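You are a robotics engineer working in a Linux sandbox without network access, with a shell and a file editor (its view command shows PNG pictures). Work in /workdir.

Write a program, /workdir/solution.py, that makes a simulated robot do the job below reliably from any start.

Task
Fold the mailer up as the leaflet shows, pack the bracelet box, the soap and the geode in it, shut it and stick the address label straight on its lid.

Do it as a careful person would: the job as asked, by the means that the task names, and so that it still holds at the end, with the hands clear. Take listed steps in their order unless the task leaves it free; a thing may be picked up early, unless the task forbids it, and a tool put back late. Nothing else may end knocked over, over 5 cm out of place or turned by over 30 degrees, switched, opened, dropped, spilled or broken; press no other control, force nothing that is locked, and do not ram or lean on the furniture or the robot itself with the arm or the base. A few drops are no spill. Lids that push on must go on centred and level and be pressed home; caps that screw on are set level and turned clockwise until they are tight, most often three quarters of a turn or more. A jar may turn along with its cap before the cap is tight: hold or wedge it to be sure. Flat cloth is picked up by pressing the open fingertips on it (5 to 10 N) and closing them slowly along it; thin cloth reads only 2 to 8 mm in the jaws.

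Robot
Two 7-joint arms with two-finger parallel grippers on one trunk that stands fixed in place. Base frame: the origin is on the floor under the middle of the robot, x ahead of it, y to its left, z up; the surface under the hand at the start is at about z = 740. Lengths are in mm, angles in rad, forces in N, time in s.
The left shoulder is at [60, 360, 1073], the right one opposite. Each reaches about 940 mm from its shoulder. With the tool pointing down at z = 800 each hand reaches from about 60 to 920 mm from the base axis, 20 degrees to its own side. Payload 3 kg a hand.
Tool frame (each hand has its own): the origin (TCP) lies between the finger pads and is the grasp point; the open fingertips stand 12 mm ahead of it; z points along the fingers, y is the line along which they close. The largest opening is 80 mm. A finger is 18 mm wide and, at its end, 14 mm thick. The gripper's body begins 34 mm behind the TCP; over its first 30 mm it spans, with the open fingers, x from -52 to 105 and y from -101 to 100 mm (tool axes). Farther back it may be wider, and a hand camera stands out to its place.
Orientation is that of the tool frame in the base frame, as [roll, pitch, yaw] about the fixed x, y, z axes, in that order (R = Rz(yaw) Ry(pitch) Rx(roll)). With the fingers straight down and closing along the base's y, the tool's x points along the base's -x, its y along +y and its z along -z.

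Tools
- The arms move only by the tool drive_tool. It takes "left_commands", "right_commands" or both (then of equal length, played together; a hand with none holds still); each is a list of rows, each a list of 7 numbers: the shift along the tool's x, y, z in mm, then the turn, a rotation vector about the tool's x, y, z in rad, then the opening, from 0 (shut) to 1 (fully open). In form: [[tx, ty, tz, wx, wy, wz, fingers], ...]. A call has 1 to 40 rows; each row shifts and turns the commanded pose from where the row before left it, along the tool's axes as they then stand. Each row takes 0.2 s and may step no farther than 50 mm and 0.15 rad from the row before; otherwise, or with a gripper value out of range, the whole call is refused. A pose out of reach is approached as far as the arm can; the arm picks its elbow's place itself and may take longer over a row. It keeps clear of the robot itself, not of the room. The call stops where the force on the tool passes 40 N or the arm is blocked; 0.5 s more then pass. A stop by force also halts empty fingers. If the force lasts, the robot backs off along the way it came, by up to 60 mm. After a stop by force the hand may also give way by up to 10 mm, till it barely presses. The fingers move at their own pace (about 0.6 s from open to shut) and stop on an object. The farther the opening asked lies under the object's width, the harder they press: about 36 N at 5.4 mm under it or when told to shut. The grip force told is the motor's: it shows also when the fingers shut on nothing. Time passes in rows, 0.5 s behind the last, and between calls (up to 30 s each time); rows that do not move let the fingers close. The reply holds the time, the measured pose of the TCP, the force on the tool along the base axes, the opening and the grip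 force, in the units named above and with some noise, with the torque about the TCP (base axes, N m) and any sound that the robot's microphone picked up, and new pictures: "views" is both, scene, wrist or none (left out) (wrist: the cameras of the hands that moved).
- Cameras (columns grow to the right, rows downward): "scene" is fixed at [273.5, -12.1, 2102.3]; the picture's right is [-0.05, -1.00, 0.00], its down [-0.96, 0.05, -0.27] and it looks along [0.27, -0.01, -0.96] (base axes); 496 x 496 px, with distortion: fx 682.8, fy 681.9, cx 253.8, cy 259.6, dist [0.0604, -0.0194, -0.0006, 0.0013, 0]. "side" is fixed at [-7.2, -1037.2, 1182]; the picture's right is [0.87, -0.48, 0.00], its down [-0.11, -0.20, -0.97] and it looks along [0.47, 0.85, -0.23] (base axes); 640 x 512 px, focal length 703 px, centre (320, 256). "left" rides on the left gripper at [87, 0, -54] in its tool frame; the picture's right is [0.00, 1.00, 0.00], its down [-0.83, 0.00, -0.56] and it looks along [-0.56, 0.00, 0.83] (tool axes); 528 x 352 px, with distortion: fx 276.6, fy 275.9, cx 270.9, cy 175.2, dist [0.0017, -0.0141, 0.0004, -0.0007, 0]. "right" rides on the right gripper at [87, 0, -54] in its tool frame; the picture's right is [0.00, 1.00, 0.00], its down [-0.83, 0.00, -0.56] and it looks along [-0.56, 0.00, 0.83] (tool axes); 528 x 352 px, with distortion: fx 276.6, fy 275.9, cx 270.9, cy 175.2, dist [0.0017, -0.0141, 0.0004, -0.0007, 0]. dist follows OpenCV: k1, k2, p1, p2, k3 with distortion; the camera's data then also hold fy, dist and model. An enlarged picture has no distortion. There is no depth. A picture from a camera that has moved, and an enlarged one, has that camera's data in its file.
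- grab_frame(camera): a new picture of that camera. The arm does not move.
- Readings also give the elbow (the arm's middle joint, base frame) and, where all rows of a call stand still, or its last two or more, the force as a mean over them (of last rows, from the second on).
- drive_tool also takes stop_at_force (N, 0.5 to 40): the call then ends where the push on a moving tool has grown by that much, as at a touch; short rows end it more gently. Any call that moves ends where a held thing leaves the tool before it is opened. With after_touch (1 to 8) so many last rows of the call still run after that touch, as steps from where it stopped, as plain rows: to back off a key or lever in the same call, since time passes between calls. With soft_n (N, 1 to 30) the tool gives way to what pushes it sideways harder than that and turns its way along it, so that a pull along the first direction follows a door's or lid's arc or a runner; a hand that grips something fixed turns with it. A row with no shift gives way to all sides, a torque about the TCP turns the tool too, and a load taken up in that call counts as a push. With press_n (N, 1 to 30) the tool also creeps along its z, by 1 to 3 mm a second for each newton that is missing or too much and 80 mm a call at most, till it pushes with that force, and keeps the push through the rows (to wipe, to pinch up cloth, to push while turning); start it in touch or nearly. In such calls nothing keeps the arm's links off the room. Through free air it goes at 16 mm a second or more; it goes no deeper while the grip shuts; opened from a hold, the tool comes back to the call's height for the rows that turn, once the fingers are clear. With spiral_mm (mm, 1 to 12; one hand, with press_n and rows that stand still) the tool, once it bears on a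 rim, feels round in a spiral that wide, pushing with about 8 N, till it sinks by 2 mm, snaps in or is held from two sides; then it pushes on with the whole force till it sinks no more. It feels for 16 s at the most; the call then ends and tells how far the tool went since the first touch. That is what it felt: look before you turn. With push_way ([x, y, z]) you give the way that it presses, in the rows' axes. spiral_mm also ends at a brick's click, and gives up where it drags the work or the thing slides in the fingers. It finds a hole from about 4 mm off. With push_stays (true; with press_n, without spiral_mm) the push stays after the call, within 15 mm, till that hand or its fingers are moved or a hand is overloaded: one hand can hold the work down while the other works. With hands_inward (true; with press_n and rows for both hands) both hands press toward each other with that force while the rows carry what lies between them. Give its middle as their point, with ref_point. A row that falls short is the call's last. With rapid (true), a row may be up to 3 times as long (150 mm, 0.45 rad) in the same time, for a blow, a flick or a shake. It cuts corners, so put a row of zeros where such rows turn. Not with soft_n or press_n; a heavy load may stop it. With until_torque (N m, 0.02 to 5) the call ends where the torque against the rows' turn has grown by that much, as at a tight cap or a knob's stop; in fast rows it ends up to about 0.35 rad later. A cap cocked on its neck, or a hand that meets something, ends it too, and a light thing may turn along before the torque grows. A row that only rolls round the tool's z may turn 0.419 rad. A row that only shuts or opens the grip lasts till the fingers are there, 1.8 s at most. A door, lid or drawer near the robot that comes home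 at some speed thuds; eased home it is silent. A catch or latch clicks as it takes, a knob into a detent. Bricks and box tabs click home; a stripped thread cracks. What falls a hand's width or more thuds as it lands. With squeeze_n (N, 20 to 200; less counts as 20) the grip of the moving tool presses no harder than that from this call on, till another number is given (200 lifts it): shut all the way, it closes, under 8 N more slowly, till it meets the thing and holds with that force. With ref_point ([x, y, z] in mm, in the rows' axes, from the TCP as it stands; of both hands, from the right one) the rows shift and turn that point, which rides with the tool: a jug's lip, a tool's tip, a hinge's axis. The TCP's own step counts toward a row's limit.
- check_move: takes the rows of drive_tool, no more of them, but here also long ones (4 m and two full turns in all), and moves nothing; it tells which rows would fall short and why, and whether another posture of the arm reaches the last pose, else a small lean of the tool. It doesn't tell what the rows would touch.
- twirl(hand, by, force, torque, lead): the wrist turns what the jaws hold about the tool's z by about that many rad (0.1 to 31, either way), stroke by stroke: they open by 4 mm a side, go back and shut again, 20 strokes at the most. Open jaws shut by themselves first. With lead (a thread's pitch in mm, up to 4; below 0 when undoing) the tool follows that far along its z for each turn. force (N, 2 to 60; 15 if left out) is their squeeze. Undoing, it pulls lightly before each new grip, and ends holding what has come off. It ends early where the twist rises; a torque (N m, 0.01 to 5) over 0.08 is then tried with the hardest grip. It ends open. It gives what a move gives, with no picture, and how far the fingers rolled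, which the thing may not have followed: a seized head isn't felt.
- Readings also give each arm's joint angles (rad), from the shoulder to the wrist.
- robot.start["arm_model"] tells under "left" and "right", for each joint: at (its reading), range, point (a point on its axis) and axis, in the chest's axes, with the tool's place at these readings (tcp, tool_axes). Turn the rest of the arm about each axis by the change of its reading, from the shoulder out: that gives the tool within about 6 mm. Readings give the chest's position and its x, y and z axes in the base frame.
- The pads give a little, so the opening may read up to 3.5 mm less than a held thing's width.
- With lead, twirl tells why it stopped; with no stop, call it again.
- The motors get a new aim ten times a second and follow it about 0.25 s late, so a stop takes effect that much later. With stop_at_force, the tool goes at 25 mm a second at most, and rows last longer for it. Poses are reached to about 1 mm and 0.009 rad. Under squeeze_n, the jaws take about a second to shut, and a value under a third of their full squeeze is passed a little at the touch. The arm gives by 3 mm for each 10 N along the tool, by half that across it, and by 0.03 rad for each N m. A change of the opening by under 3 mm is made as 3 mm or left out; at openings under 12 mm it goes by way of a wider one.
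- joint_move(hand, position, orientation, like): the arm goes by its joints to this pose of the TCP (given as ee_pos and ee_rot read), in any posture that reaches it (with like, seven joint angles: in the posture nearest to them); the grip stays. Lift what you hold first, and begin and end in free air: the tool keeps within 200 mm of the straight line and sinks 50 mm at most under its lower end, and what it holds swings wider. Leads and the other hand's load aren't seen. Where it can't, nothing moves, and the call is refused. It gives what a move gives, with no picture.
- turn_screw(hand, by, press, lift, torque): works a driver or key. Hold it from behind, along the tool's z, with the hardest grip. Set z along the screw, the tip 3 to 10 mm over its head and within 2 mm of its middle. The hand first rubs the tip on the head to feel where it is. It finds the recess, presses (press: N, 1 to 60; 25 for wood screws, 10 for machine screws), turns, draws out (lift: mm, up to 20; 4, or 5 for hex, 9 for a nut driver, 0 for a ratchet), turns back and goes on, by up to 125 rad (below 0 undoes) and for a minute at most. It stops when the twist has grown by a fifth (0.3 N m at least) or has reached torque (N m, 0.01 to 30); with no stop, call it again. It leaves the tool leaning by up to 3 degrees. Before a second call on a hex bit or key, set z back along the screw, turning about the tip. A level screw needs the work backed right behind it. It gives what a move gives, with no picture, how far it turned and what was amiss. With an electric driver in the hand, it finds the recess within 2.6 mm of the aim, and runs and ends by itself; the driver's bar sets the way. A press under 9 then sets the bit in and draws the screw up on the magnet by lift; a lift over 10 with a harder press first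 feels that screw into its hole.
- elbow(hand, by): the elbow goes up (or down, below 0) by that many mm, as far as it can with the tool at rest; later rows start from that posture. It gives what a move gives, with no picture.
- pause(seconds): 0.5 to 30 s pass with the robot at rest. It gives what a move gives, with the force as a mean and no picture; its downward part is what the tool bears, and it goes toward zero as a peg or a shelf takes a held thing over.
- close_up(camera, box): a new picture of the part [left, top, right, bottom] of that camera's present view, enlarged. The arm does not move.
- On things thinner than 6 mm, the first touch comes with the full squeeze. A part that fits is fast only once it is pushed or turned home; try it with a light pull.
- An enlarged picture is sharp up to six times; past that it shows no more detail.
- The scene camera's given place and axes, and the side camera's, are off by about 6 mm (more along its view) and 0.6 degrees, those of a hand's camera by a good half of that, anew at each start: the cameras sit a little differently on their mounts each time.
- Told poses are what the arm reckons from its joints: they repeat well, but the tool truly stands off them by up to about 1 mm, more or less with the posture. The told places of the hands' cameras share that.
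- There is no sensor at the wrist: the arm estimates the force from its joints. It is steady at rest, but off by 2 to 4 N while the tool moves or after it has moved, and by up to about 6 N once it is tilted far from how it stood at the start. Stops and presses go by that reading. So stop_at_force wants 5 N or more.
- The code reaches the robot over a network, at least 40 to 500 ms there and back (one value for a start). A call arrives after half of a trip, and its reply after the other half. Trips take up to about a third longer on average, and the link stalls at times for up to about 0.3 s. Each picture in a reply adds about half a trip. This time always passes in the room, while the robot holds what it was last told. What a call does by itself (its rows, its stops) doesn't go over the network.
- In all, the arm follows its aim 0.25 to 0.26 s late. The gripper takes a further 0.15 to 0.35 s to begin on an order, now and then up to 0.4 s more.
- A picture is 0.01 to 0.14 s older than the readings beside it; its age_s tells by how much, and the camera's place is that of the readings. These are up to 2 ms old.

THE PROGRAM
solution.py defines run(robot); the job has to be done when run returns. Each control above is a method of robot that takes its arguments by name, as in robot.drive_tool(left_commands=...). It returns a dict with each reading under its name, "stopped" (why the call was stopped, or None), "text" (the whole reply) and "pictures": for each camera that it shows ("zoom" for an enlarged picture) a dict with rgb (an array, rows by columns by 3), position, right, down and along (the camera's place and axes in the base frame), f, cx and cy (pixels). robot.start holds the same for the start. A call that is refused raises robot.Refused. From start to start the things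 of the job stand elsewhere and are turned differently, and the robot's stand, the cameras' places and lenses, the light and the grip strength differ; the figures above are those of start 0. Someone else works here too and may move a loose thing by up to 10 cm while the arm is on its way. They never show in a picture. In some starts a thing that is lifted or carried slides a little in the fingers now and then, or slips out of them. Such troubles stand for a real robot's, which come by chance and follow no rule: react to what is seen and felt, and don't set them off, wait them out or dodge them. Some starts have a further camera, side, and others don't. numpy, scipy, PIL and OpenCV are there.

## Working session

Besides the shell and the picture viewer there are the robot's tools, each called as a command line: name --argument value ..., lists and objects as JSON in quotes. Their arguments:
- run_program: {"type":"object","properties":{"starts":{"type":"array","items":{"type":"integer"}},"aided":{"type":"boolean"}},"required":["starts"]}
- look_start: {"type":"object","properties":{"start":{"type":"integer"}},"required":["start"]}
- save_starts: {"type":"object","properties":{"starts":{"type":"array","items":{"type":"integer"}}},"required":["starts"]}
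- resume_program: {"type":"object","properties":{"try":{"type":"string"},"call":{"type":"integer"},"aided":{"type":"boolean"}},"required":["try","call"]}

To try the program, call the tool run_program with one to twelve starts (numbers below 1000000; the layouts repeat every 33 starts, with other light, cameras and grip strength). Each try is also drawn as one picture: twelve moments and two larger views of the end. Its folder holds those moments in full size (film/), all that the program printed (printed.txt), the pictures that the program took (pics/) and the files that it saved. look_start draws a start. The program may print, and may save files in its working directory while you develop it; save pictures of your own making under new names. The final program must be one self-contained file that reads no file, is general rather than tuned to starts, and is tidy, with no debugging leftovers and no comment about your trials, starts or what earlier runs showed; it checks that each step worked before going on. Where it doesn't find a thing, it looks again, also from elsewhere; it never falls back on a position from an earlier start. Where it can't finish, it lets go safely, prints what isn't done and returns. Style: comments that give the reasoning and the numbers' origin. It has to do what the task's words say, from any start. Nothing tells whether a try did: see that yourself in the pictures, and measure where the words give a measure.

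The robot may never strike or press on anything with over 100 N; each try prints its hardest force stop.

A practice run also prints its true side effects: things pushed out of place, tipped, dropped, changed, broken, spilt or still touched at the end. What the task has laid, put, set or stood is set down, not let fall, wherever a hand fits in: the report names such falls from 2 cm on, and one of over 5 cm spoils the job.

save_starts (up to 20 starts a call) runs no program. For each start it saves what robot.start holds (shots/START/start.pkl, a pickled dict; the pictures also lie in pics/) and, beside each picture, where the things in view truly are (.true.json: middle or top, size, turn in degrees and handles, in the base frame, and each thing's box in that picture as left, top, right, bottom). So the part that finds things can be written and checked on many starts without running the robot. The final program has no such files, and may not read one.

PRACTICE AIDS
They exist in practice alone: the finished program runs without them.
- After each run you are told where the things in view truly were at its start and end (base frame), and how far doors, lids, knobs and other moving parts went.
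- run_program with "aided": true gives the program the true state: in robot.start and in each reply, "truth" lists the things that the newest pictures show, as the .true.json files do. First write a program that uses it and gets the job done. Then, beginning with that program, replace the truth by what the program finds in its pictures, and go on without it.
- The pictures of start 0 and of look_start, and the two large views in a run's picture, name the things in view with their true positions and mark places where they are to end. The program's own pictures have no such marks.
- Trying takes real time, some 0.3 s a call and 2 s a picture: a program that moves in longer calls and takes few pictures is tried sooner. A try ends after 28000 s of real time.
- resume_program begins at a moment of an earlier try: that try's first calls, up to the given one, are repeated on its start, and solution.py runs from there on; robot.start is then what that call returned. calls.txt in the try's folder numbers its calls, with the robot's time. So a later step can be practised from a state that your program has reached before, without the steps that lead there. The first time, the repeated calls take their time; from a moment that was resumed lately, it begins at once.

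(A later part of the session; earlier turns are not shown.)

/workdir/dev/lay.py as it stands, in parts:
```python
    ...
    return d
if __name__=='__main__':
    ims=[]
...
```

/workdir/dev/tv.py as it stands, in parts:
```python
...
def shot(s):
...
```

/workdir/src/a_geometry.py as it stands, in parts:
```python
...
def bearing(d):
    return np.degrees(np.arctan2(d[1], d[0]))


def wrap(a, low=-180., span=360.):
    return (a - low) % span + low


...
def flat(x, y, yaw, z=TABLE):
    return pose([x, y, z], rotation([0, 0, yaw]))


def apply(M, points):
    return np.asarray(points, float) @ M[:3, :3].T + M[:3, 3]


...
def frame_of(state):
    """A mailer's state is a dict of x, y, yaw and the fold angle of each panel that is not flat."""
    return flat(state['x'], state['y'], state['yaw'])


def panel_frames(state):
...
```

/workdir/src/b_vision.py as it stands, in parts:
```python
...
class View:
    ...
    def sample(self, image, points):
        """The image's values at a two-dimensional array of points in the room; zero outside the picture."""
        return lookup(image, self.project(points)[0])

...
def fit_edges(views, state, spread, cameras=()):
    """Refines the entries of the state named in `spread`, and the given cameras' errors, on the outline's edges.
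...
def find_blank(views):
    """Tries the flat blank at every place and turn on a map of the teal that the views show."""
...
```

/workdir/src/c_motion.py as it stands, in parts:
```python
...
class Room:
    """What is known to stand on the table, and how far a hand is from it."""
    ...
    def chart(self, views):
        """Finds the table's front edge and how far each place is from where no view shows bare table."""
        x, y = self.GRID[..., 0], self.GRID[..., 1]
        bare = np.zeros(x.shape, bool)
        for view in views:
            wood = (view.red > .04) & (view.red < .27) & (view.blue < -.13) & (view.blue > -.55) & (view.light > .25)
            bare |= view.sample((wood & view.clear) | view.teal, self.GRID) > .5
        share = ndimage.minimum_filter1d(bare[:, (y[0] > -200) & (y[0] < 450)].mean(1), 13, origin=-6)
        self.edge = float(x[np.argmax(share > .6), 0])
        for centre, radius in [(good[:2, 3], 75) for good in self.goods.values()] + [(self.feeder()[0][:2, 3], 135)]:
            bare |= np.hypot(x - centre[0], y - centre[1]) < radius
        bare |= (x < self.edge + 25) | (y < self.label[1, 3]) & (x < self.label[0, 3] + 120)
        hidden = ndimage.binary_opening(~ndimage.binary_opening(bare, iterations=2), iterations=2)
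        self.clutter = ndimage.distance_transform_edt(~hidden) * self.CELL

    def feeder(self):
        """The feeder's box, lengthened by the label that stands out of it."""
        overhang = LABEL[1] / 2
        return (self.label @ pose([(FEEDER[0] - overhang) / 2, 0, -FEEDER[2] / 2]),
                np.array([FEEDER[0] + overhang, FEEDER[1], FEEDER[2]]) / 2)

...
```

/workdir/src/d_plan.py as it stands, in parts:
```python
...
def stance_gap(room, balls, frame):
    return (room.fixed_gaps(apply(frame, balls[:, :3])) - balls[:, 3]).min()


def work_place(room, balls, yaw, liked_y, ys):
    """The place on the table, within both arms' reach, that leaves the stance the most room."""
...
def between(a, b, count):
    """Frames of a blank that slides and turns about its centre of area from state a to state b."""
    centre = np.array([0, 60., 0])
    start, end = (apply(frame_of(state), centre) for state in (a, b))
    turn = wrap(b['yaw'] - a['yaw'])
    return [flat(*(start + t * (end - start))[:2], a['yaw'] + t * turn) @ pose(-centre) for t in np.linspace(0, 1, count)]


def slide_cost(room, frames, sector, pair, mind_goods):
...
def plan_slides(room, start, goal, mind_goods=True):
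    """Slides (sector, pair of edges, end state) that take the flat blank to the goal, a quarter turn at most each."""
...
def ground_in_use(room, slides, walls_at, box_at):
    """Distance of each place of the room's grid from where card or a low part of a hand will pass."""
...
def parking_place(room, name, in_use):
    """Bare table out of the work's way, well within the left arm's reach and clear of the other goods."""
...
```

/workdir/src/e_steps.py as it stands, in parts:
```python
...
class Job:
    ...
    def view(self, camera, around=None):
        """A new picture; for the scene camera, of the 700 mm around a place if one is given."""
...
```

```bash
cd /workdir && sed -n 400,720p src/e_steps.py; cat src/f_run.py; cat dev/tv.py
```

```text
            return 93 + (120.2 - push) * cos(angle) + .9 * sin(angle), 1.5 + (120.2 - push) * sin(angle) - .9 * cos(angle)

        def by_side(angle):
            return (93 + ramp(angle, 2, 118, 15, 116.5, 40, 117, 90, 118) * cos(angle) + 1.5 * sin(angle),
                    118 * sin(angle) - ramp(angle, 2, 3.5, 40, 4, 70, 4.5))
        arms.travel({HAND_ON[s]: M @ beside_flap(s, 222, 28) for s in SIDE}, dict.fromkeys(HANDS, 80.))
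        higher = arms.feel({HAND_ON[s]: M @ beside_flap(s, 222, 0) for s in SIDE})
        shift = {hand: np.array([0, 0, higher[hand] - .2]) for hand in HANDS}
        both([by_edge(0, -8)])
        both([by_edge(0, 3)], 2)
        for s in SIDE:                  # the tips are where the fingers stopped
            give = arms.give(HAND_ON[s]) @ M[:3, 0] * s
            shift[HAND_ON[s]] += s * M[:3, 0] * np.clip(give - 3 - .5 * attempt, -2.5, 1.5)
        self.expect({SIDE[s] + name: angle for s in SIDE for name, angle in (('outer', 33.), ('top', 10.), ('inner', 4.))})
        both([by_edge(angle, 3) for angle in (0, 2, 5, 9, 14, 19)])
        arms.pause(1)
        both([by_edge(14, 3), by_edge(9, 3), by_edge(6, -8), (222, 8)])
        both([(222, .6)], 1.5)
        both([(211, .6)], 2)
        both([by_side(angle) for angle in (4, 7, 11, 15, 20, 25, 30, 36, 42, 48, 54, 61, 68, 75)], 15)
        arms.pause(3)
        both([by_side(angle) for angle in (65, 55, 45, 38)] + [(215, 62), (230, 80)], 15)
        self.look()
        return all(self.flap_height(s) > 50 for s in SIDE)

    def flap_height(self, s):
        return past_flap_tip(*(self.angle(SIDE[s] + name) for name in ('outer', 'top', 'inner')), 0, 0)[1]

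    def roll_side(self, s, first):
        """Stands a side wall up, rolls its inner wall over the ears and presses the tabs into their slots.

        The wall's top only passes the ears while front and back wall stand square. The other hand sees to that:
        it holds the front wall and, on the first side, then props the lid."""
        arms, M, hand = self.arms, self.frame(), HAND_ON[s]
        other, v = opposite(hand), -14

        def flap(*folds, lean=20):
            return M @ beside_flap(s, *past_flap_tip(*folds, lean), lean, v=v)

        def astride(u, z):
            return M @ tip([s * u, v, z], down(-90))

        def prop(angle, u=55., radius=130.):
            return M @ tip([-s * u, *(LID_CREASE + radius * unit(angle))], down(90 + 90 * s, 90 + 90 * s, 55))
        handle = M @ tip([-s * 70, -54, 36], down(90 + 90 * s))
        arms.travel({other: raised(handle, 50), hand: M @ beside_flap(s, 225, 55, 15, v=v)}, {other: 50., hand: 80.})
        arms.move({other: handle})
        arms.grip(other, 0., squeeze_n=60)
        if arms.opening(other) < 1:
            raise Trouble('the front wall is not in the jaws')
        arms.move({other: raised(handle, -3)}, 2)
        folds = [self.angle(SIDE[s] + name) for name in ('outer', 'top', 'inner')]
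        entry = flap(folds[0] - 6, *folds[1:], 18, lean=15)
        arms.move({hand: [moved(entry, s * 22 * M[:3, 0]), entry]})
        self.expect({SIDE[s] + 'outer': 90., SIDE[s] + 'top': 50., SIDE[s] + 'inner': 16.})
        arms.move({hand: [flap(*point) for point in (
            (35, 10, 4, 18), (45, 13, 5, 18), (53, 16, 6, 18), (60, 18, 6, 18), (68, 20, 7, 17), (75, 22, 7, 17), (83, 24, 8, 16),
            (90, 26, 8, 16), (91, 33, 10, 15), (91, 42, 13, 15), (91, 47, 15, 14), (91, 52, 16, 14)) if point[0] > folds[0]]}, 12)
        if first:
            arms.move({other: raised(handle, -1)}, jaws={other: 40.})
            arms.move({other: raised(handle, 50)})
            arms.travel({other: prop(20, 170, 140)}, {other: 0.})
            arms.move({other: [prop(20, 55, 140)] + [prop(angle, 55, ramp(angle, 30, 140, 80, 130)) for angle in range(30, 79, 6)]}, 12)
        arms.move({hand: flap(91, 53, 20, 14)})
        # As the jaws narrow, the outer finger comes in beside the wall and the inner one folds the flap down.
        for opening in (60., 48., 38.):
            arms.move({hand: M @ beside_flap(s, 48, 70, 24, opening, v)}, 5, {hand: opening})
        arms.move({hand: [M @ beside_flap(s, u, z, lean, 38, v) for u, z, lean in ((45, 55, 12), (44, 40, 0), (44, 20, 0))]}, 4)
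        arms.move({hand: astride(83, 20)}, 2, {hand: 26.})
        arms.move({hand: astride(87, 20)}, 2, {hand: 17.})
        arms.move({hand: astride(89.5, 20)}, 2, {hand: 0.}, squeeze_n=40)
        closed = arms.opening(hand) < 13        # outer wall, ear and inner wall are 10 mm together
        self.expect({SIDE[s] + 'top': 85., SIDE[s] + 'inner': 95., 'front': 89., 'back': 89.})
        if first:
            arms.move({other: [prop(58), prop(58, 170)]}, 12)
        arms.grip(hand, 30.)
        arms.move({hand: astride(89.5, 85)})
        if closed:
            self.press_side(s)
        if not first:
            arms.move({other: raised(handle, -1)}, jaws={other: 40.})
            arms.move({other: raised(handle, 50)})
        self.look()
        return closed and self.side_stands(s)

    def side_stands(self, s):
        return self.angle(SIDE[s] + 'outer') > 83 and self.angle(SIDE[s] + 'top') + self.angle(SIDE[s] + 'inner') > 150

    def press_side(self, s):
        """Presses a wall's top with about 25 N. It is home where the fingers sink to the wall's height."""
        arms, hand = self.arms, HAND_ON[s]
        top = self.frame() @ tip([s * 88, 0, 62], down(-90, -90, 8))
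        arms.travel({hand: raised(top, 25)}, {hand: 0.})
        arms.land({hand: top}, 12)
        home = arms.pose(hand)[2, 3] - top[2, 3] < 1.5
        self.let_go(hand)
        return home

    def seat_sides(self, attempt):
        home = [self.press_side(s) for s in SIDE]
        self.room.mailer.update({SIDE[s] + name: angle for s in SIDE for name, angle in (
            ('outer', 90.), ('top', 93.), ('inner', 87.), ('front ear', 90.), ('back ear', 90.))}, front=90., back=90.)
        self.loose = {'lid', 'tuck'}
        self.look()
        return all(home)

    # ------------------------------------------------------------ the lid

    def fold_tuck(self, attempt):
        """Presses the tuck flap's edge toward the lid's crease. The push goes down into the box, so it needs no holding."""
        arms, M = self.arms, self.frame()
        chord = LID_LENGTH * unit(0) + TUCK_LENGTH * unit(self.angle('tuck'))
        length, slope = np.linalg.norm(chord), 90 + self.angle('lid') + bearing(chord)

        def at(angle, distance):
            return M @ tip([0, *(LID_CREASE + distance * unit(angle))], down(0))
        arms.travel({'right': at(slope, length + 25)}, {'right': 0.})
        arms.move({'right': at(slope, length + 4)}, 8)
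        arms.move({'right': at(slope, length - 4)}, 2)
        self.expect({'tuck': 91., 'lid': -22.})
        arms.move({'right': [at(ramp(distance, 100, 92, length, slope), distance) for distance in np.linspace(length - 4, 75, 20)]}, 4)
        arms.pause(5)
        arms.move({'right': at(92, 150)})
        self.look()
        return self.angle('tuck') > 80

    def fold_wing(self, s):
        """One hand stands the lid upright and presses on its top edge, the other sweeps the wing in."""
        arms, M, hand = self.arms, self.frame(), HAND_ON[s]
        other, name, slope = opposite(hand), SIDE[s] + 'wing', 90 + self.angle('lid')

        def on_nose(angle, dz):
            return raised(M @ tip([0, *(LID_CREASE + 105.5 * unit(angle))], down(-90)), dz)
        self.hold(other, on_nose(slope, 0), 2)
        arms.move({other: [on_nose(angle, -3) for angle in np.linspace(slope, 88, 5)]}, 8)
        arms.move({other: on_nose(88, -9)}, 2)
        self.expect({'lid': -2.})
        first = max(0., self.angle(name) - 15)
        arms.travel({hand: moved(M @ at_wing(s, first, 15), s * 40 * M[:3, 0])}, {hand: 0.})
        self.expect({name: 89.})
        arms.move({hand: [M @ at_wing(s, first, 15)] + [M @ at_wing(s, angle) for angle in np.linspace(first, 153, 13)]})
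        arms.pause(5)
        arms.move({hand: [M @ at_wing(s, angle) for angle in (140, 120, 100, 80)] + [moved(M @ at_wing(s, 80), s * 50 * M[:3, 0])]}, 12)
        self.let_go(other)
        self.expect({'lid': -13.})
        self.look()
        return self.angle(name) > 80

    def lower_lid(self, attempt):
        """Draws the lid forward with a fingertip pressed on its top edge: a level push would slide the box."""
        arms, M, rise = self.arms, self.frame(), 90 - self.angle('lid')

        def on_nose(angle, gap):        # with the rear one of the open fingers
            return M @ tip([0, *(LID_CREASE + (105.5 + gap) * unit(180 - angle) - [47, 0])], down(0))
        arms.travel({'right': raised(on_nose(rise, 0), 28)}, {'right': 80.})
        arms.land({'right': on_nose(rise, 0)}, 3)
        self.expect({'lid': 30.})
        arms.move({'right': [on_nose(angle, ramp(angle, 54, -1, 75, -3)) for angle in np.linspace(rise, 35, 11)]}, 8)
        arms.pause(4)
        arms.move({'right': [on_nose(angle, -1) for angle in (42, 50, 58, 66)] + [on_nose(70, 10), raised(on_nose(70, 10), 20)]}, 8)
        self.look()
        return self.angle('lid') > 15

    def shut_lid(self, attempt):
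        """With one finger on the lid and one on the tuck flap, bends the flap in so that it passes the front wall."""
        arms, M = self.arms, self.frame()
        rise, tuck = 94 - self.angle('lid'), self.angle('tuck')
        if rise > 20:
            start = M @ astride_nose(max(rise, 48), tuck, 45)[0]
            arms.travel({'right': start @ pose([0, 0, -45])}, {'right': 45.})
            arms.move({'right': start})
            self.expect({'lid': 90., 'tuck': 90.})
            arms.move({'right': [M @ astride_nose(angle, tuck, 45)[0] for angle in np.linspace(max(rise, 48), 46, 4)]}, 6)
            for rises, tuck in (((42,), 100), ((37, 32, 27, 22, 17), 115)):
                opening = astride_nose(30, tuck)[1]
                arms.move({'right': [M @ astride_nose(angle, tuck)[0] for angle in rises]}, 3, {'right': opening})
            lean = np.degrees(np.arccos(-arms.aim['right'][2, 2]))
            arms.move({'right': [M @ astride_nose(angle, tuck, opening, tilt)[0]
                                 for angle, tilt in ((15, .7 * lean), (13, .3 * lean), (11, 0), (8, -8))]}, 3)
            arms.move({'right': M @ astride_nose(-6, tuck, opening, -8)[0]}, 2)
        else:
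            self.expect({'lid': 90.})
            self.hold('right', M @ tip([0, -25, LID_TOP], down(0)), 6, 0.)
        arms.pause(5)
        self.let_go('right')
        self.look()
        return self.is_shut()

    def is_shut(self):
        return self.angle('lid') > 86 and min(self.angle(name) for name in ('tuck', 'left wing', 'right wing')) > 80

    # ------------------------------------------------------------ the label

    def seek_label(self):
        room = self.room
        for turn, elevation, distance in ((200, 68, 240), (240, 62, 300), (170, 70, 380)):
            self.arms.travel({'right': camera_pose('right', room.label[:3, 3], bearing(room.label[:, 0]) + turn, elevation, distance)}, {'right': 80.})
            view = self.view('right')
            label = find_label(view)
            if label is not None:
                finer = find_label(view, label[:2, 3], 80)
                return label if finer is None else finer
        return None

    def peel_label(self, attempt):
        """Pinches the corner that stands out of the feeder, from the right, and peels the label up."""
        room, arms = self.room, self.arms
        label = self.seek_label()
        if label is None:
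            raise Trouble('the label is not seen on the feeder')
        room.label = label

        def at(y, z):       # 19 mm before the feeder the lower finger clears the peel bar; leant 52 the hand clears the table
            return label @ tip([-19, y, z], down(180, -90, 52))
        arms.travel({'right': at(-85, 14)}, {'right': 24.})
        arms.move({'right': [at(-62, 5), at(-28, 3)]}, 6)
        arms.move({'right': at(-29, 7)}, 2, {'right': 14.})
        arms.move({'right': at(-30, 10)}, 2, {'right': 0.}, squeeze_n=20)
        arms.move({'right': [at(-34, 18), at(-38, 30)]}, 3)
        arms.move({'right': [at(-44, 45), at(-50, 60), at(-55, 80), at(-60, 110)]}, 5)
        arms.load['right'] = np.array([[-19, 0, 35, 28], [-19, 0, 68, 30]], float)
        if find_label(self.view('scene', label[:3, 3]), label[:2, 3], 80) is None:
            return True
        arms.load['right'] = None
        return False

    def on_lid(self, hand, u, v=LABEL_PLACE[1]):
        """The edge of closed fingertips on the shut lid, each hand leant to its own side."""
        side = 180 if hand == 'left' else 0
        return self.frame() @ tip([u, v, LID_TOP], down(side, side, 45 if hand == 'left' else 25), x=8)

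    def lay_label(self, attempt):
        """The glue would pull the lid up and drag the box, so the left hand holds the lid and then the label."""
        arms, M = self.arms, self.frame()
        self.hold('left', self.on_lid('left', -72), 5, 0.)
        arms.travel({'right': raised(M @ laying_label(52), 28)})
        arms.move({'right': M @ laying_label(52)}, 6)
        arms.load['right'] = None
        arms.move({'right': [M @ laying_label(height) for height in (47, 42, 36, 30, 24, 18)]}, 2.5)
        pin = self.on_lid('left', LABEL_PLACE[0] - 32)
        arms.move({'left': [raised(self.on_lid('left', -72), 12), raised(pin, 12)]}, 8)
        arms.land({'left': pin}, 5)
        arms.move({'right': M @ laying_label(20)}, 2, {'right': 13.})
        arms.move({'right': M @ laying_label(20, 30)}, 1.5)
        arms.move({'right': M @ laying_label(55, 60)})
        self.let_go('left')
        return True

    def smooth_label(self, attempt):
        """Wipes the label down from its fixed end, in lanes as wide as the closed fingers."""
        arms = self.arms
        self.look()
        self.hold('left', self.on_lid('left', -72), 8, 0.)
        for v in LABEL_PLACE[1] + np.array([0, -13, 13]):
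            start, end = (self.on_lid('right', LABEL_PLACE[0] + u, v) for u in (-41, 47))
            arms.travel({'right': raised(start, 15)}, {'right': 0.})
            higher = arms.feel({'right': start})['right']
            arms.move({'right': raised(end, higher - 2.5)}, 5)
            arms.move({'right': raised(end, 15)}, 5)
        self.let_go('left')
        views = self.look()
        points = plane(self.frame()[:2, 3], 90, .5, TABLE + LID_TOP)
        for view in views:
            for _, yaw, _, _ in white_patches(view, points, 1.):
                return self.is_shut() and abs(wrap(yaw + 90 - self.room.mailer['yaw'], -90, 180)) < 5
        return False

    # ------------------------------------------------------------ the order of the steps

    def steps(self):
        """What is to be done, how, and in how many tries at most."""
        return [
            ('find the things', self.survey, 3),
            ('clear the ground', self.clear_ground, 5),
            ('slide the blank into place', self.slide_blank, 4),
            ('fold the front wall', self.fold_front, 4),
            ('raise the end of the lid', self.curl_tuck, 4),
            ('fold the back wall', self.fold_back, 3),
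            ('turn the box', self.turn_box, 3),
            ('fold the right ears', lambda attempt: self.fold_ears(1), 3),
            ('fold the left ears', lambda attempt: self.fold_ears(-1), 3),
            ('raise the side flaps', self.raise_flaps, 4),
            ('roll the right wall', lambda attempt: self.roll_side(1, True), 3),
            ('roll the left wall', lambda attempt: self.roll_side(-1, False), 3),
            ('press the side walls home', self.seat_sides, 2),
            *((f'pack the {name}', lambda attempt, item=(name, u, floor): self.pack(*item), 5) for name, u, floor in PACKING),
            ('fold the tuck flap', self.fold_tuck, 4),
            ('fold the left wing', lambda attempt: self.fold_wing(-1), 3),
            ('fold the right wing', lambda attempt: self.fold_wing(1), 3),
            ('lower the lid', self.lower_lid, 3),
            ('shut the lid', self.shut_lid, 3),
            ('peel the label off', self.peel_label, 3),
            ('lay the label on the lid', self.lay_label, 2),
            ('smooth the label down', self.smooth_label, 2)]

    def recover(self):
        arms = self.arms
        if arms.load['left'] is not None and arms.opening('left') < 20:
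            arms.load['left'] = None
        arms.withdraw()
        if self.room.edge is not None:
            self.look()

    def attempt(self, what, step, tries):
        for attempt in range(tries):
            try:
                if step(attempt):
                    return True
                print(f'{what}: not right yet')
            except Trouble as trouble:
                print(f'{what}: {trouble}')
                try:
                    self.recover()
                except Trouble as further:
                    print(f'{what}: {further}')
        return False


def run(robot):
    job = Job(robot)
    steps = job.steps()
    for index, (what, step, tries) in enumerate(steps):
        if not job.attempt(what, step, tries):
            job.arms.withdraw()
            print('Not done:', ', '.join(what for what, _, _ in steps[index:]))
            return
    print('Done: the mailer is folded, packed, shut and labelled.')
import json,glob,pickle,time,sys
from PIL import Image
for _f in sorted(glob.glob('/workdir/src/[a-f]_*.py')): exec(compile(open(_f).read(),_f,'exec'))
np.set_printoptions(precision=1, suppress=True, linewidth=200)
def truth(s):
    d={}
    for f in glob.glob(f'/workdir/shots/{s}/pics/*.true.json'):
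        j=json.load(open(f))
        for t in (j if isinstance(j,list) else j['things']): d[t['name']]=t
    return d
def balls_of(r):
    out=[]
    for h in HANDS:
        b=hand_balls(r[h+'_opening']); out.append(np.c_[apply(pose(r[h+'_ee_pos'],Rotation.from_euler('xyz',r[h+'_ee_rot']).as_matrix()),b[:,:3]),b[:,3]])
    return np.vstack(out)
def shot(s):
    st=pickle.load(open(f'/workdir/shots/{s}/start.pkl','rb')); mounts=[Camera(c) for c in ('scene','left','right')]
    return [View(st['pictures'][c.name],c,balls_of(st)) for c in mounts],truth(s),st
def overlay(view,rgb,state,rows=None,k=1):
    im=cv2.resize(np.ascontiguousarray(rgb),None,fx=k,fy=k,interpolation=cv2.INTER_CUBIC)
    for n,f in panel_frames(state).items():
        cv2.polylines(im,[np.int32(np.clip(((view.project(apply(f,OUTLINE[n]))[0]+.5)*k-.5)*8,-3e4,3e4))],True,(255,255,0),1,cv2.LINE_AA,3)
    if rows is not None:
        for r in rows: cv2.circle(im,tuple(np.int32((r[6:8]+.5)*k)),1,(255,0,0),-1)
    return im
```

```bash
cd /workdir && ls shots/11/pics && python3 dev/mont.py /tmp/m.png 4 0.8 shots/11/pics/*scene.png shots/17/pics/*scene.png shots/3/pics/*scene.png shots/5/pics/*scene.png shots/8/pics/*scene.png shots/13/pics/*scene.png shots/15/pics/*scene.png shots/19/pics/*scene.png; cat dev/mont.py
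```

```text
000_left.json
000_left.png
000_left.true.json
000_right.json
000_right.png
000_right.true.json
000_scene.json
000_scene.png
000_scene.true.json
000_side.json
000_side.png
000_side.true.json
import sys
from PIL import Image
# usage: mont.py out cols scale files...
out,cols,sc=sys.argv[1],int(sys.argv[2]),float(sys.argv[3])
ims=[Image.open(f).convert('RGB') for f in sys.argv[4:]]
ims=[i.resize((int(i.width*sc),int(i.height*sc)),Image.LANCZOS) for i in ims]
w=max(i.width for i in ims); h=max(i.height for i in ims)
W=Image.new('RGB',(w*cols,h*((len(ims)+cols-1)//cols)))
for k,im in enumerate(ims): W.paste(im,((k%cols)*w,(k//cols)*h))
W.save(out)
```

View /tmp/m.png

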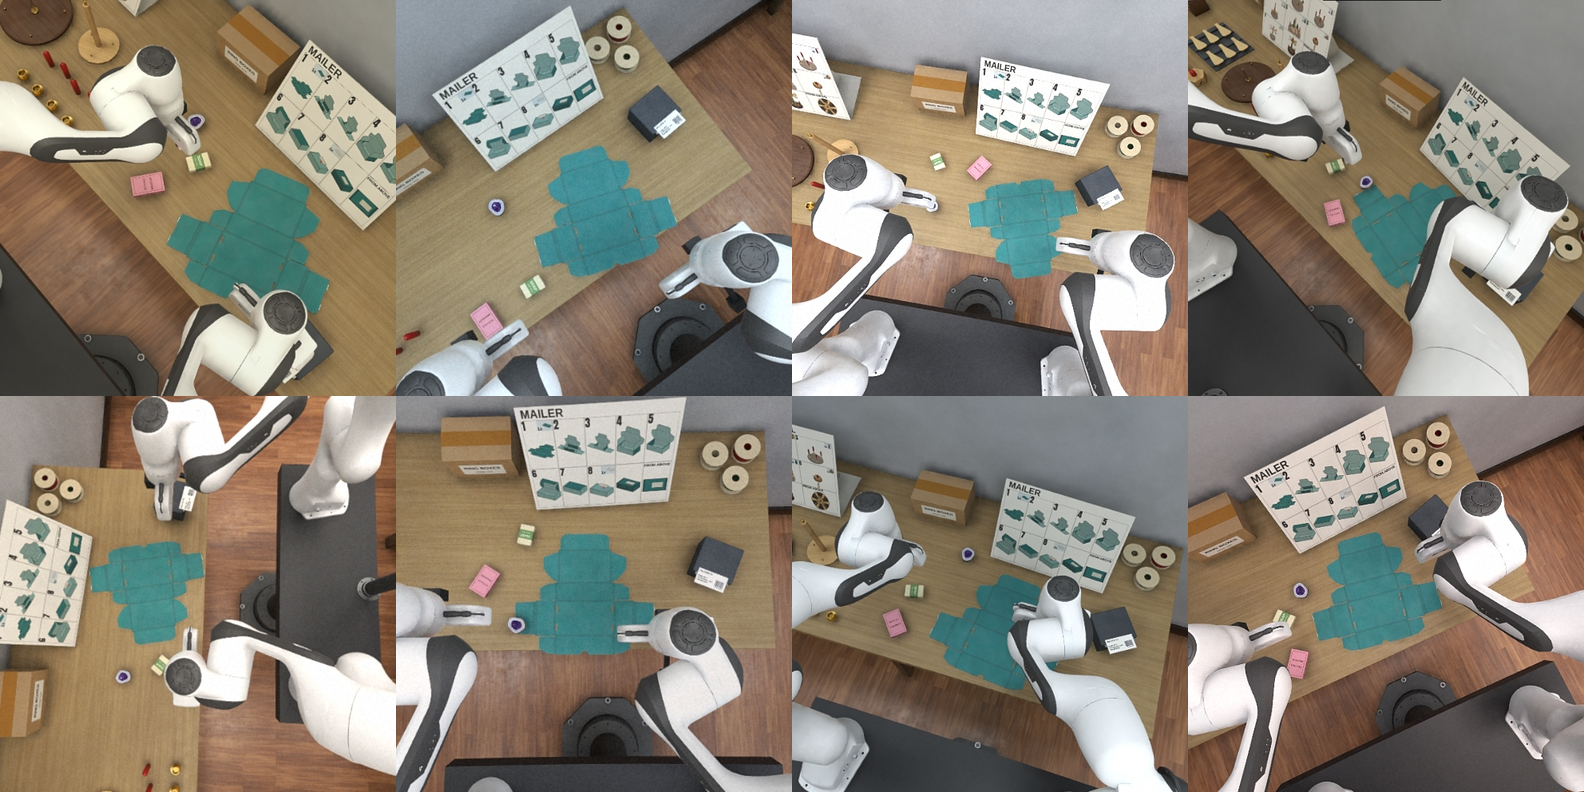

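```bash
cd /workdir && cat > /tmp/t.py <<'EOF'
exec(open('/workdir/dev/tv.py').read())
np.set_printoptions(precision=2, suppress=True, linewidth=200)
for s in range(20):
    views,tr,st=shot(s)
    out=[]
    for v in views:
        for (x0,x1) in ((150,245),(540,700)):
            x,y=np.meshgrid(np.arange(x0,x1,4.),np.arange(-200,450,4.))
            P=np.stack([x,y,np.full_like(x,TABLE)],-1)
            w=v.sample(v.warm,P)>.9
            r=v.sample(v.red,P)[w]; b=v.sample(v.blue,P)[w]
            out.append(np.r_[np.percentile(r,[5,50,95]),np.percentile(b,[50])] if w.sum()>100 else None)
    print(s,*[('-' if o is None else o) for o in out])
EOF
python3 /tmp/t.py
```

```text
0 [ 0.17  0.23  0.3  -0.15] [ 0.14  0.16  0.18 -0.3 ] - [ 0.15  0.16  0.17 -0.3 ] - [ 0.12  0.16  0.17 -0.31]
1 [ 0.18  0.22  0.29 -0.15] [ 0.14  0.16  0.17 -0.31] - [ 0.14  0.16  0.17 -0.3 ] - [ 0.15  0.17  0.18 -0.31]
2 [ 0.16  0.28  0.33 -0.2 ] [ 0.15  0.16  0.18 -0.31] - [ 0.15  0.16  0.18 -0.3 ] - [ 0.14  0.16  0.18 -0.3 ]
3 [ 0.15  0.26  0.35 -0.18] [ 0.15  0.16  0.18 -0.3 ] - [ 0.15  0.16  0.17 -0.3 ] - [ 0.15  0.16  0.18 -0.31]
4 [ 0.11  0.28  0.32 -0.22] [ 0.13  0.15  0.17 -0.3 ] - [ 0.14  0.16  0.18 -0.3 ] - [ 0.15  0.16  0.18 -0.3 ]
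5 [ 0.19  0.25  0.32 -0.17] [ 0.12  0.16  0.17 -0.31] - [ 0.15  0.16  0.17 -0.3 ] - [ 0.13  0.15  0.17 -0.31]
6 [ 0.16  0.28  0.34 -0.22] [ 0.14  0.16  0.18 -0.3 ] - [ 0.14  0.16  0.18 -0.3 ] - [ 0.14  0.16  0.18 -0.3 ]
7 [ 0.16  0.25  0.31 -0.19] [ 0.11  0.16  0.17 -0.31] - [ 0.15  0.16  0.17 -0.3 ] - [ 0.14  0.16  0.18 -0.31]
8 [ 0.18  0.28  0.33 -0.2 ] [ 0.13  0.16  0.18 -0.31] - [ 0.14  0.16  0.17 -0.31] - [ 0.14  0.16  0.17 -0.3 ]
9 [ 0.13  0.19  0.35 -0.19] [ 0.11  0.15  0.17 -0.31] - [ 0.14  0.16  0.18 -0.3 ] - [ 0.13  0.16  0.17 -0.31]
10 [ 0.19  0.28  0.32 -0.18] [ 0.15  0.17  0.19 -0.31] - [ 0.14  0.16  0.17 -0.3 ] - [ 0.12  0.16  0.18 -0.32]
11 [ 0.22  0.25  0.29 -0.17] [ 0.14  0.16  0.18 -0.3 ] - [ 0.14  0.16  0.17 -0.3 ] - [ 0.13  0.16  0.17 -0.31]
12 [ 0.18  0.24  0.3  -0.17] [ 0.13  0.16  0.17 -0.3 ] - [ 0.14  0.16  0.17 -0.3 ] - [ 0.13  0.16  0.18 -0.31]
13 [ 0.14  0.28  0.33 -0.21] [ 0.13  0.17  0.19 -0.31] - [ 0.14  0.16  0.18 -0.3 ] - [ 0.15  0.17  0.18 -0.33]
14 [ 0.19  0.24  0.3  -0.15] [ 0.12  0.16  0.17 -0.31] - [ 0.14  0.16  0.17 -0.3 ] - [ 0.11  0.16  0.17 -0.31]
15 [ 0.18  0.24  0.3  -0.17] [ 0.13  0.16  0.17 -0.31] - [ 0.15  0.16  0.17 -0.3 ] - [ 0.15  0.16  0.17 -0.3 ]
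16 [ 0.14  0.28  0.34 -0.21] [ 0.14  0.16  0.18 -0.3 ] - [ 0.15  0.16  0.18 -0.3 ] - [ 0.15  0.16  0.18 -0.31]
17 [ 0.14  0.34  0.37 -0.28] [ 0.12  0.16  0.17 -0.29] - [ 0.14  0.16  0.17 -0.3 ] - [ 0.12  0.16  0.18 -0.31]
18 - [ 0.15  0.16  0.18 -0.3 ] - [ 0.14  0.16  0.17 -0.3 ] - [ 0.13  0.16  0.18 -0.32]
19 [ 0.16  0.32  0.36 -0.27] [ 0.12  0.17  0.18 -0.31] - [ 0.14  0.16  0.17 -0.31] - [ 0.11  0.15  0.16 -0.3 ]
```

```bash
cd /workdir && python3 - <<'EOF'
import re
p='src/c_motion.py'; s=open(p).read()
s=s.replace("""            wood = (view.red > .04) & (view.red < .27) & (view.blue < -.13) & (view.blue > -.55) & (view.light > .25)
""","""            wood = (view.red > .05) & (view.red < .25) & (view.blue > -.5) & (view.light > .25)
            wood &= view.red + view.blue < -.05         # the floor is redder than the table
""")
open(p,'w').write(s)
EOF
cat > /tmp/t.py <<'EOF'
exec(open('/workdir/dev/tv.py').read())
import sys
def room_of(s):
    views,tr,st=shot(s)
    room=Room()
    blank=find_blank(views); room.mailer=fit_edges(views,blank,{'x':20.,'y':20.,'yaw':5.})[0]
    return views,tr,st,room
v,tr,st=shot(0)
for k,t in tr.items(): print(k,{a:b for a,b in t.items() if a not in('name','box')})
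EOF
python3 /tmp/t.py
```

```text
mailer {'centre': [581.0, -15.0, 741.0], 'size': [186.0, 108.0, 3.0], 'yaw': -92.0, 'tilt': 0, 'foot_top_z': [740.0, 743.0]}
bracelet box {'centre': [807.0, 230.0, 749.0], 'size': [56.0, 88.0, 19.0], 'yaw': -89.0, 'tilt': 0, 'foot_top_z': [740.0, 759.0]}
mailer inside {'top': [585.0, -15.0, 743.0], 'size': [142.0, 81.0], 'yaw': -92.0}
soap {'centre': [740.0, 326.0, 749.0], 'size': [44.0, 64.0, 18.0], 'yaw': 148.0, 'tilt': 0, 'foot_top_z': [740.0, 758.0]}
geode {'centre': [561.0, 294.0, 749.0], 'size': [48.0, 56.0, 19.0], 'yaw': -91.0, 'tilt': 0, 'foot_top_z': [740.0, 759.0]}
address label {'centre': [613.0, -336.0, 815.0], 'size': [88.0, 46.0, 0.0], 'yaw': -92.0, 'tilt': 0, 'foot_top_z': [815.0, 816.0]}
mailer right back ear {'centre': [659.0, -131.0, 741.0], 'handles': [[655.0, -150.0, 741.0]], 'moves': 'turns', 'axis': [-1.0, 0.03, 0.0], 'pivot': [662.0, -108.0, 741.0], 'now': 0.0, 'shut_open': [90.0, 0.0]}
mailer right inner wall {'centre': [575.0, -202.0, 741.0], 'handles': [[575.0, -222.0, 741.0]], 'moves': 'turns', 'axis': [-1.0, 0.03, 0.0], 'pivot': [576.0, -173.0, 741.0], 'now': 0.0, 'shut_open': [90.0, 0.0]}
mailer right wall top {'centre': [576.0, -170.0, 741.0], 'moves': 'turns', 'axis': [-1.0, 0.03, 0.0], 'pivot': [576.0, -166.0, 741.0], 'now': 0.0, 'shut_open': [90.0, 0.0]}
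label feeder {'centre': [673.0, -338.0, 777.0], 'size': [120.0, 118.0, 75.0], 'yaw': -92.0, 'tilt': 0, 'foot_top_z': [740.0, 815.0]}
mailer right outer wall {'centre': [577.0, -138.0, 741.0], 'moves': 'turns', 'axis': [-1.0, 0.03, 0.0], 'pivot': [578.0, -108.0, 741.0], 'now': -0.0, 'shut_open': [90.0, 0.0]}
mailer right lid wing {'centre': [743.0, -124.0, 741.0], 'handles': [[753.0, -144.0, 741.0]], 'moves': 'turns', 'axis': [-1.0, 0.03, 0.0], 'pivot': [741.0, -102.0, 741.0], 'now': 0.0, 'shut_open': [90.0, 0.0]}
mailer left inner wall {'centre': [587.0, 171.0, 741.0], 'handles': [[588.0, 192.0, 741.0]], 'moves': 'turns', 'axis': [1.0, -0.03, 0.0], 'pivot': [587.0, 143.0, 741.0], 'now': 0.0, 'shut_open': [90.0, 0.0]}
mailer right front ear {'centre': [496.0, -126.0, 741.0], 'handles': [[499.0, -144.0, 741.0]], 'moves': 'turns', 'axis': [-1.0, 0.03, 0.0], 'pivot': [495.0, -102.0, 741.0], 'now': -0.0, 'shut_open': [90.0, 0.0]}
mailer left wall top {'centre': [586.0, 140.0, 741.0], 'moves': 'turns', 'axis': [1.0, -0.03, 0.0], 'pivot': [586.0, 136.0, 741.0], 'now': 0.0, 'shut_open': [90.0, 0.0]}
mailer back wall {'centre': [665.0, -18.0, 741.0], 'moves': 'turns', 'axis': [-0.03, -1.0, 0.0], 'pivot': [635.0, -17.0, 741.0], 'now': -0.0, 'shut_open': [90.0, 0.0]}
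```

```bash
cd /workdir && cat > dev/plan_test.py <<'EOF'
exec(open('/workdir/dev/tv.py').read())
import sys,time
def room_of(s):
    views,tr,st=shot(s)
    room=Room()
    m=tr['mailer']; room.mailer={'x':m['centre'][0],'y':m['centre'][1],'yaw':m['yaw']}
    for n in GOODS:
        if n in tr: room.goods[n]=flat(*tr[n]['centre'][:2],tr[n]['yaw'])
    l=tr['address label']; f=tr['label feeder']
    room.label=flat(*l['centre'][:2],bearing(np.subtract(f['centre'],l['centre'])),815)
    room.chart(views)
    x,y=room.GRID[...,0],room.GRID[...,1]
    hidden=(room.clutter==0)&((x>room.edge+400)|(y>560)|(y<-560))
    room.clutter=ndimage.distance_transform_edt(~hidden)*room.CELL
    return room
def px(p): return np.int32(np.stack([(700-p[...,1])*.3,(1050-p[...,0])*.3],-1))
def drawblank(im,st,col):
    for n,f in panel_frames(st).items(): cv2.polylines(im,[px(apply(f,OUTLINE[n]))],True,col,1)
def drawgood(im,n,f,col):
    a,b=np.array(GOODS[n][:2])/2
    cv2.polylines(im,[px(apply(f,[[a,b,0],[-a,b,0],[-a,-b,0],[a,-b,0]]))],True,col,2)
if __name__=='__main__':
  ims=[]
  for s in map(int,sys.argv[1:]):
    room=room_of(s); t=time.time()
    W=work_place(room, WALL_STANCE, 0, -70, range(-130, 150, 10)); B=work_place(room, BOX_STANCE, -90, 30, range(-30, 180, 10))
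    t1=time.time(); sl=plan_slides(room,room.mailer,W,False); t2=time.time()
    use=ground_in_use(room,sl,W,B)
    im=np.full((270,420,3),255,np.uint8)
    G=px(room.GRID)
    for mask,col in((use==0,(225,225,255)),(room.clutter==0,(150,150,150))):
        for p in G[mask]: cv2.circle(im,tuple(map(int,p)),1,col,-1)
    cv2.line(im,(0,int((1050-room.edge)*.3)),(420,int((1050-room.edge)*.3)),(0,0,0),1)
    F,h=room.feeder(); cv2.fillPoly(im,[px(apply(F,np.array([[1,1,0],[-1,1,0],[-1,-1,0],[1,-1,0]])*h))],(60,60,60))
    drawblank(im,room.mailer,(0,150,150))
    costs=[];at=room.mailer
    for sec,pair,stop in sl:
        drawblank(im,stop,(255,120,0) if stop is not sl[-1][2] else (0,0,255))
        costs.append(round(slide_cost(room,between(at,stop,9),sec,pair,False))); at=stop
    parks=[]
    for name in sorted(room.goods,key=lambda n:-room.goods[n][1,3]):
        drawgood(im,name,room.goods[name],(200,0,200))
        place=room.goods[name][:2,3]; cell=tuple(np.rint((place-room.GRID[0,0,:2])/room.CELL).astype(int))
        if use[cell] > np.hypot(*GOODS[name][:2]) / 2 + 12 and np.linalg.norm(place - SHOULDER['left']) < 765: continue
        spot=parking_place(room,name,use); room.goods[name]=flat(*spot,90); drawgood(im,name,room.goods[name],(0,160,0))
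        c=tuple(np.rint((spot-room.GRID[0,0,:2])/room.CELL).astype(int)); parks.append(int(use[c]-np.hypot(*GOODS[name][:2])/2))
    print(s,'edge',room.edge,'W',W['x'],W['y'],round(stance_gap(room,WALL_STANCE,frame_of(W))),'B',B['x'],B['y'],round(stance_gap(room,BOX_STANCE,frame_of(B))),'yaw',room.mailer['yaw'],[(a,int(c['x']),int(c['y']),c['yaw']) for a,b,c in sl[:-1]],costs,'park',parks,'t %.1f %.1f'%(t1-t,t2-t1))
    cv2.putText(im,str(s),(5,20),0,.6,(255,0,0),2); ims.append(im)
  while len(ims)%4: ims.append(ims[0]*0)
  Image.fromarray(np.vstack([np.hstack(ims[i:i+4]) for i in range(0,len(ims),4)])).save('/tmp/m.png')
EOF
python3 dev/plan_test.py $(seq 0 19)
```

```text
0 edge 435.0 W 560.0 30.0 50 B 520.0 60.0 47 yaw -92.0 [(-90, 555, 50, -35)] [386, 0] park [30, 32, 147] t 0.0 0.7
1 edge 445.0 W 520.0 -10.0 45 B 590.0 140.0 25 yaw -97.0 [(-90, 565, 140, -55)] [118, 0] park [30, 31, 128] t 0.0 0.7
2 edge 500.0 W 575.0 -50.0 49 B 575.0 70.0 52 yaw -60.0 [(-90, 590, -10, -45)] [10, 15] park [32, 176] t 0.0 0.7Traceback (most recent call last):
  File "/workdir/dev/plan_test.py", line 25, in <module>
    room=room_of(s); t=time.time()
  File "/workdir/dev/plan_test.py", line 9, in room_of
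    l=tr['address label']; f=tr['label feeder']
                             ~~^^^^^^^^^^^^^^^^
KeyError: 'label feeder'
```

View /tmp/m.png

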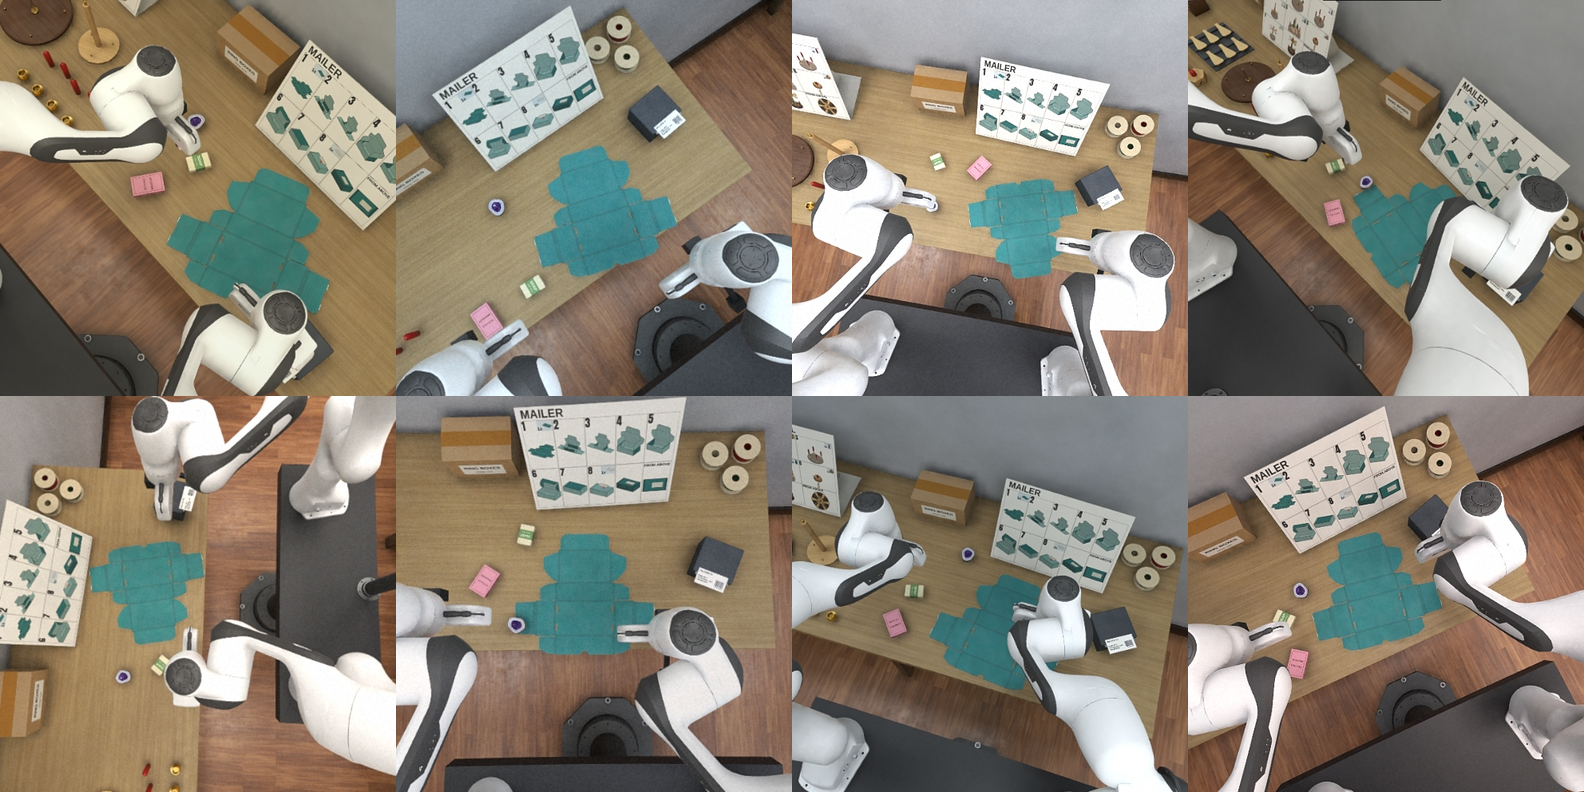

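```bash
cd /workdir && python3 - <<'EOF'
p='dev/plan_test.py'; s=open(p).read()
s=s.replace("""l=tr['address label']; f=tr['label feeder']
    room.label=flat(*l['centre'][:2],bearing(np.subtract(f['centre'],l['centre'])),815)""","""l=tr['address label']
    room.label=flat(*l['centre'][:2],wrap(l['yaw']+90,-90,180),815)""")
open(p,'w').write(s)
EOF
python3 dev/plan_test.py $(seq 0 19)
```

```text
0 edge 435.0 W 560.0 30.0 50 B 520.0 60.0 47 yaw -92.0 [(-90, 555, 50, -35)] [382, 0] park [30, 32, 147] t 0.0 0.7
1 edge 445.0 W 520.0 -10.0 45 B 590.0 140.0 25 yaw -97.0 [(-90, 565, 140, -55)] [120, 0] park [30, 31, 128] t 0.0 0.7
2 edge 500.0 W 575.0 -50.0 49 B 575.0 70.0 51 yaw -60.0 [(-90, 590, -10, -45)] [10, 15] park [32, 176] t 0.0 0.7
3 edge 400.0 W 525.0 -70.0 112 B 525.0 30.0 81 yaw 108.0 [(90, 610, -70, 45)] [28, 0] park [33, 197] t 0.1 0.7
4 edge 260.0 W 470.0 10.0 29 B 470.0 130.0 20 yaw -63.0 [(-90, 440, 50, -45)] [1, 0] park [31, 32, 35] t 0.1 0.7
5 edge 345.0 W 500.0 -60.0 45 B 510.0 30.0 49 yaw -102.0 [(-90, 495, -10, -35)] [18, 0] park [30, 31, 32] t 0.1 0.7
6 edge 400.0 W 525.0 90.0 48 B 475.0 170.0 21 yaw -112.0 [(-90, 520, 20, -45)] [3146, 0] park [30, 32, 93] t 0.1 0.7
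7 edge 390.0 W 520.0 -70.0 45 B 520.0 60.0 43 yaw -98.0 [(-90, 510, -40, -55)] [0, 0] park [31, 30, 146] t 0.1 0.7
8 edge 450.0 W 575.0 60.0 44 B 575.0 170.0 28 yaw 10.0 [] [68] park [30, 146] t 0.0 0.0
9 edge 395.0 W 520.0 140.0 46 B 470.0 170.0 45 yaw -63.0 [(-90, 515, 110, -45)] [45, 0] park [31, 32, 83] t 0.1 0.7
10 edge 450.0 W 545.0 -40.0 44 B 525.0 100.0 46 yaw -100.0 [(-90, 540, 110, -45)] [0, 10] park [30, 30, 134] t 0.0 0.7
11 edge 450.0 W 565.0 50.0 50 B 525.0 120.0 -7 yaw -68.0 [(-90, 570, -10, -35)] [10, 0] park [31, 165] t 0.0 0.7
12 edge 340.0 W 510.0 -70.0 44 B 500.0 30.0 44 yaw -117.0 [(-90, 520, -40, -35)] [0, 0] park [32, 32, 30] t 0.1 0.7
13 edge 495.0 W 570.0 -10.0 47 B 570.0 100.0 43 yaw -90.0 [(-90, 585, 20, -45)] [0, 10] park [145, 28] t 0.0 0.7
14 edge 435.0 W 580.0 30.0 44 B 590.0 120.0 30 yaw -125.0 [(-90, 525, 20, -45)] [950, 526] park [31, 32, 73] t 0.0 0.7
15 edge 340.0 W 520.0 -40.0 46 B 520.0 80.0 49 yaw -95.0 [(-90, 490, -10, -45)] [0, 0] park [31, 31, 30] t 0.1 0.7
16 edge 450.0 W 565.0 50.0 45 B 545.0 110.0 49 yaw -124.0 [(-90, 540, 110, -45)] [0, 10] park [30, 30, 143] t 0.0 0.7
17 edge 495.0 W 570.0 -70.0 53 B 570.0 80.0 46 yaw -107.0 [(-90, 585, 20, -45)] [0, 10] park [30, 30, 33] t 0.0 0.7
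18 edge 395.0 W 520.0 50.0 44 B 470.0 80.0 41 yaw -174.0 [(-180, 545, 110, -135), (-90, 545, 80, -55)] [2607, 0, 0] park [31, 30, 129] t 0.1 1.8
19 edge 385.0 W 520.0 -70.0 52 B 520.0 40.0 50 yaw -100.0 [(-90, 535, -10, -35)] [82, 0] park [30, 33, 141] t 0.1 0.7
```

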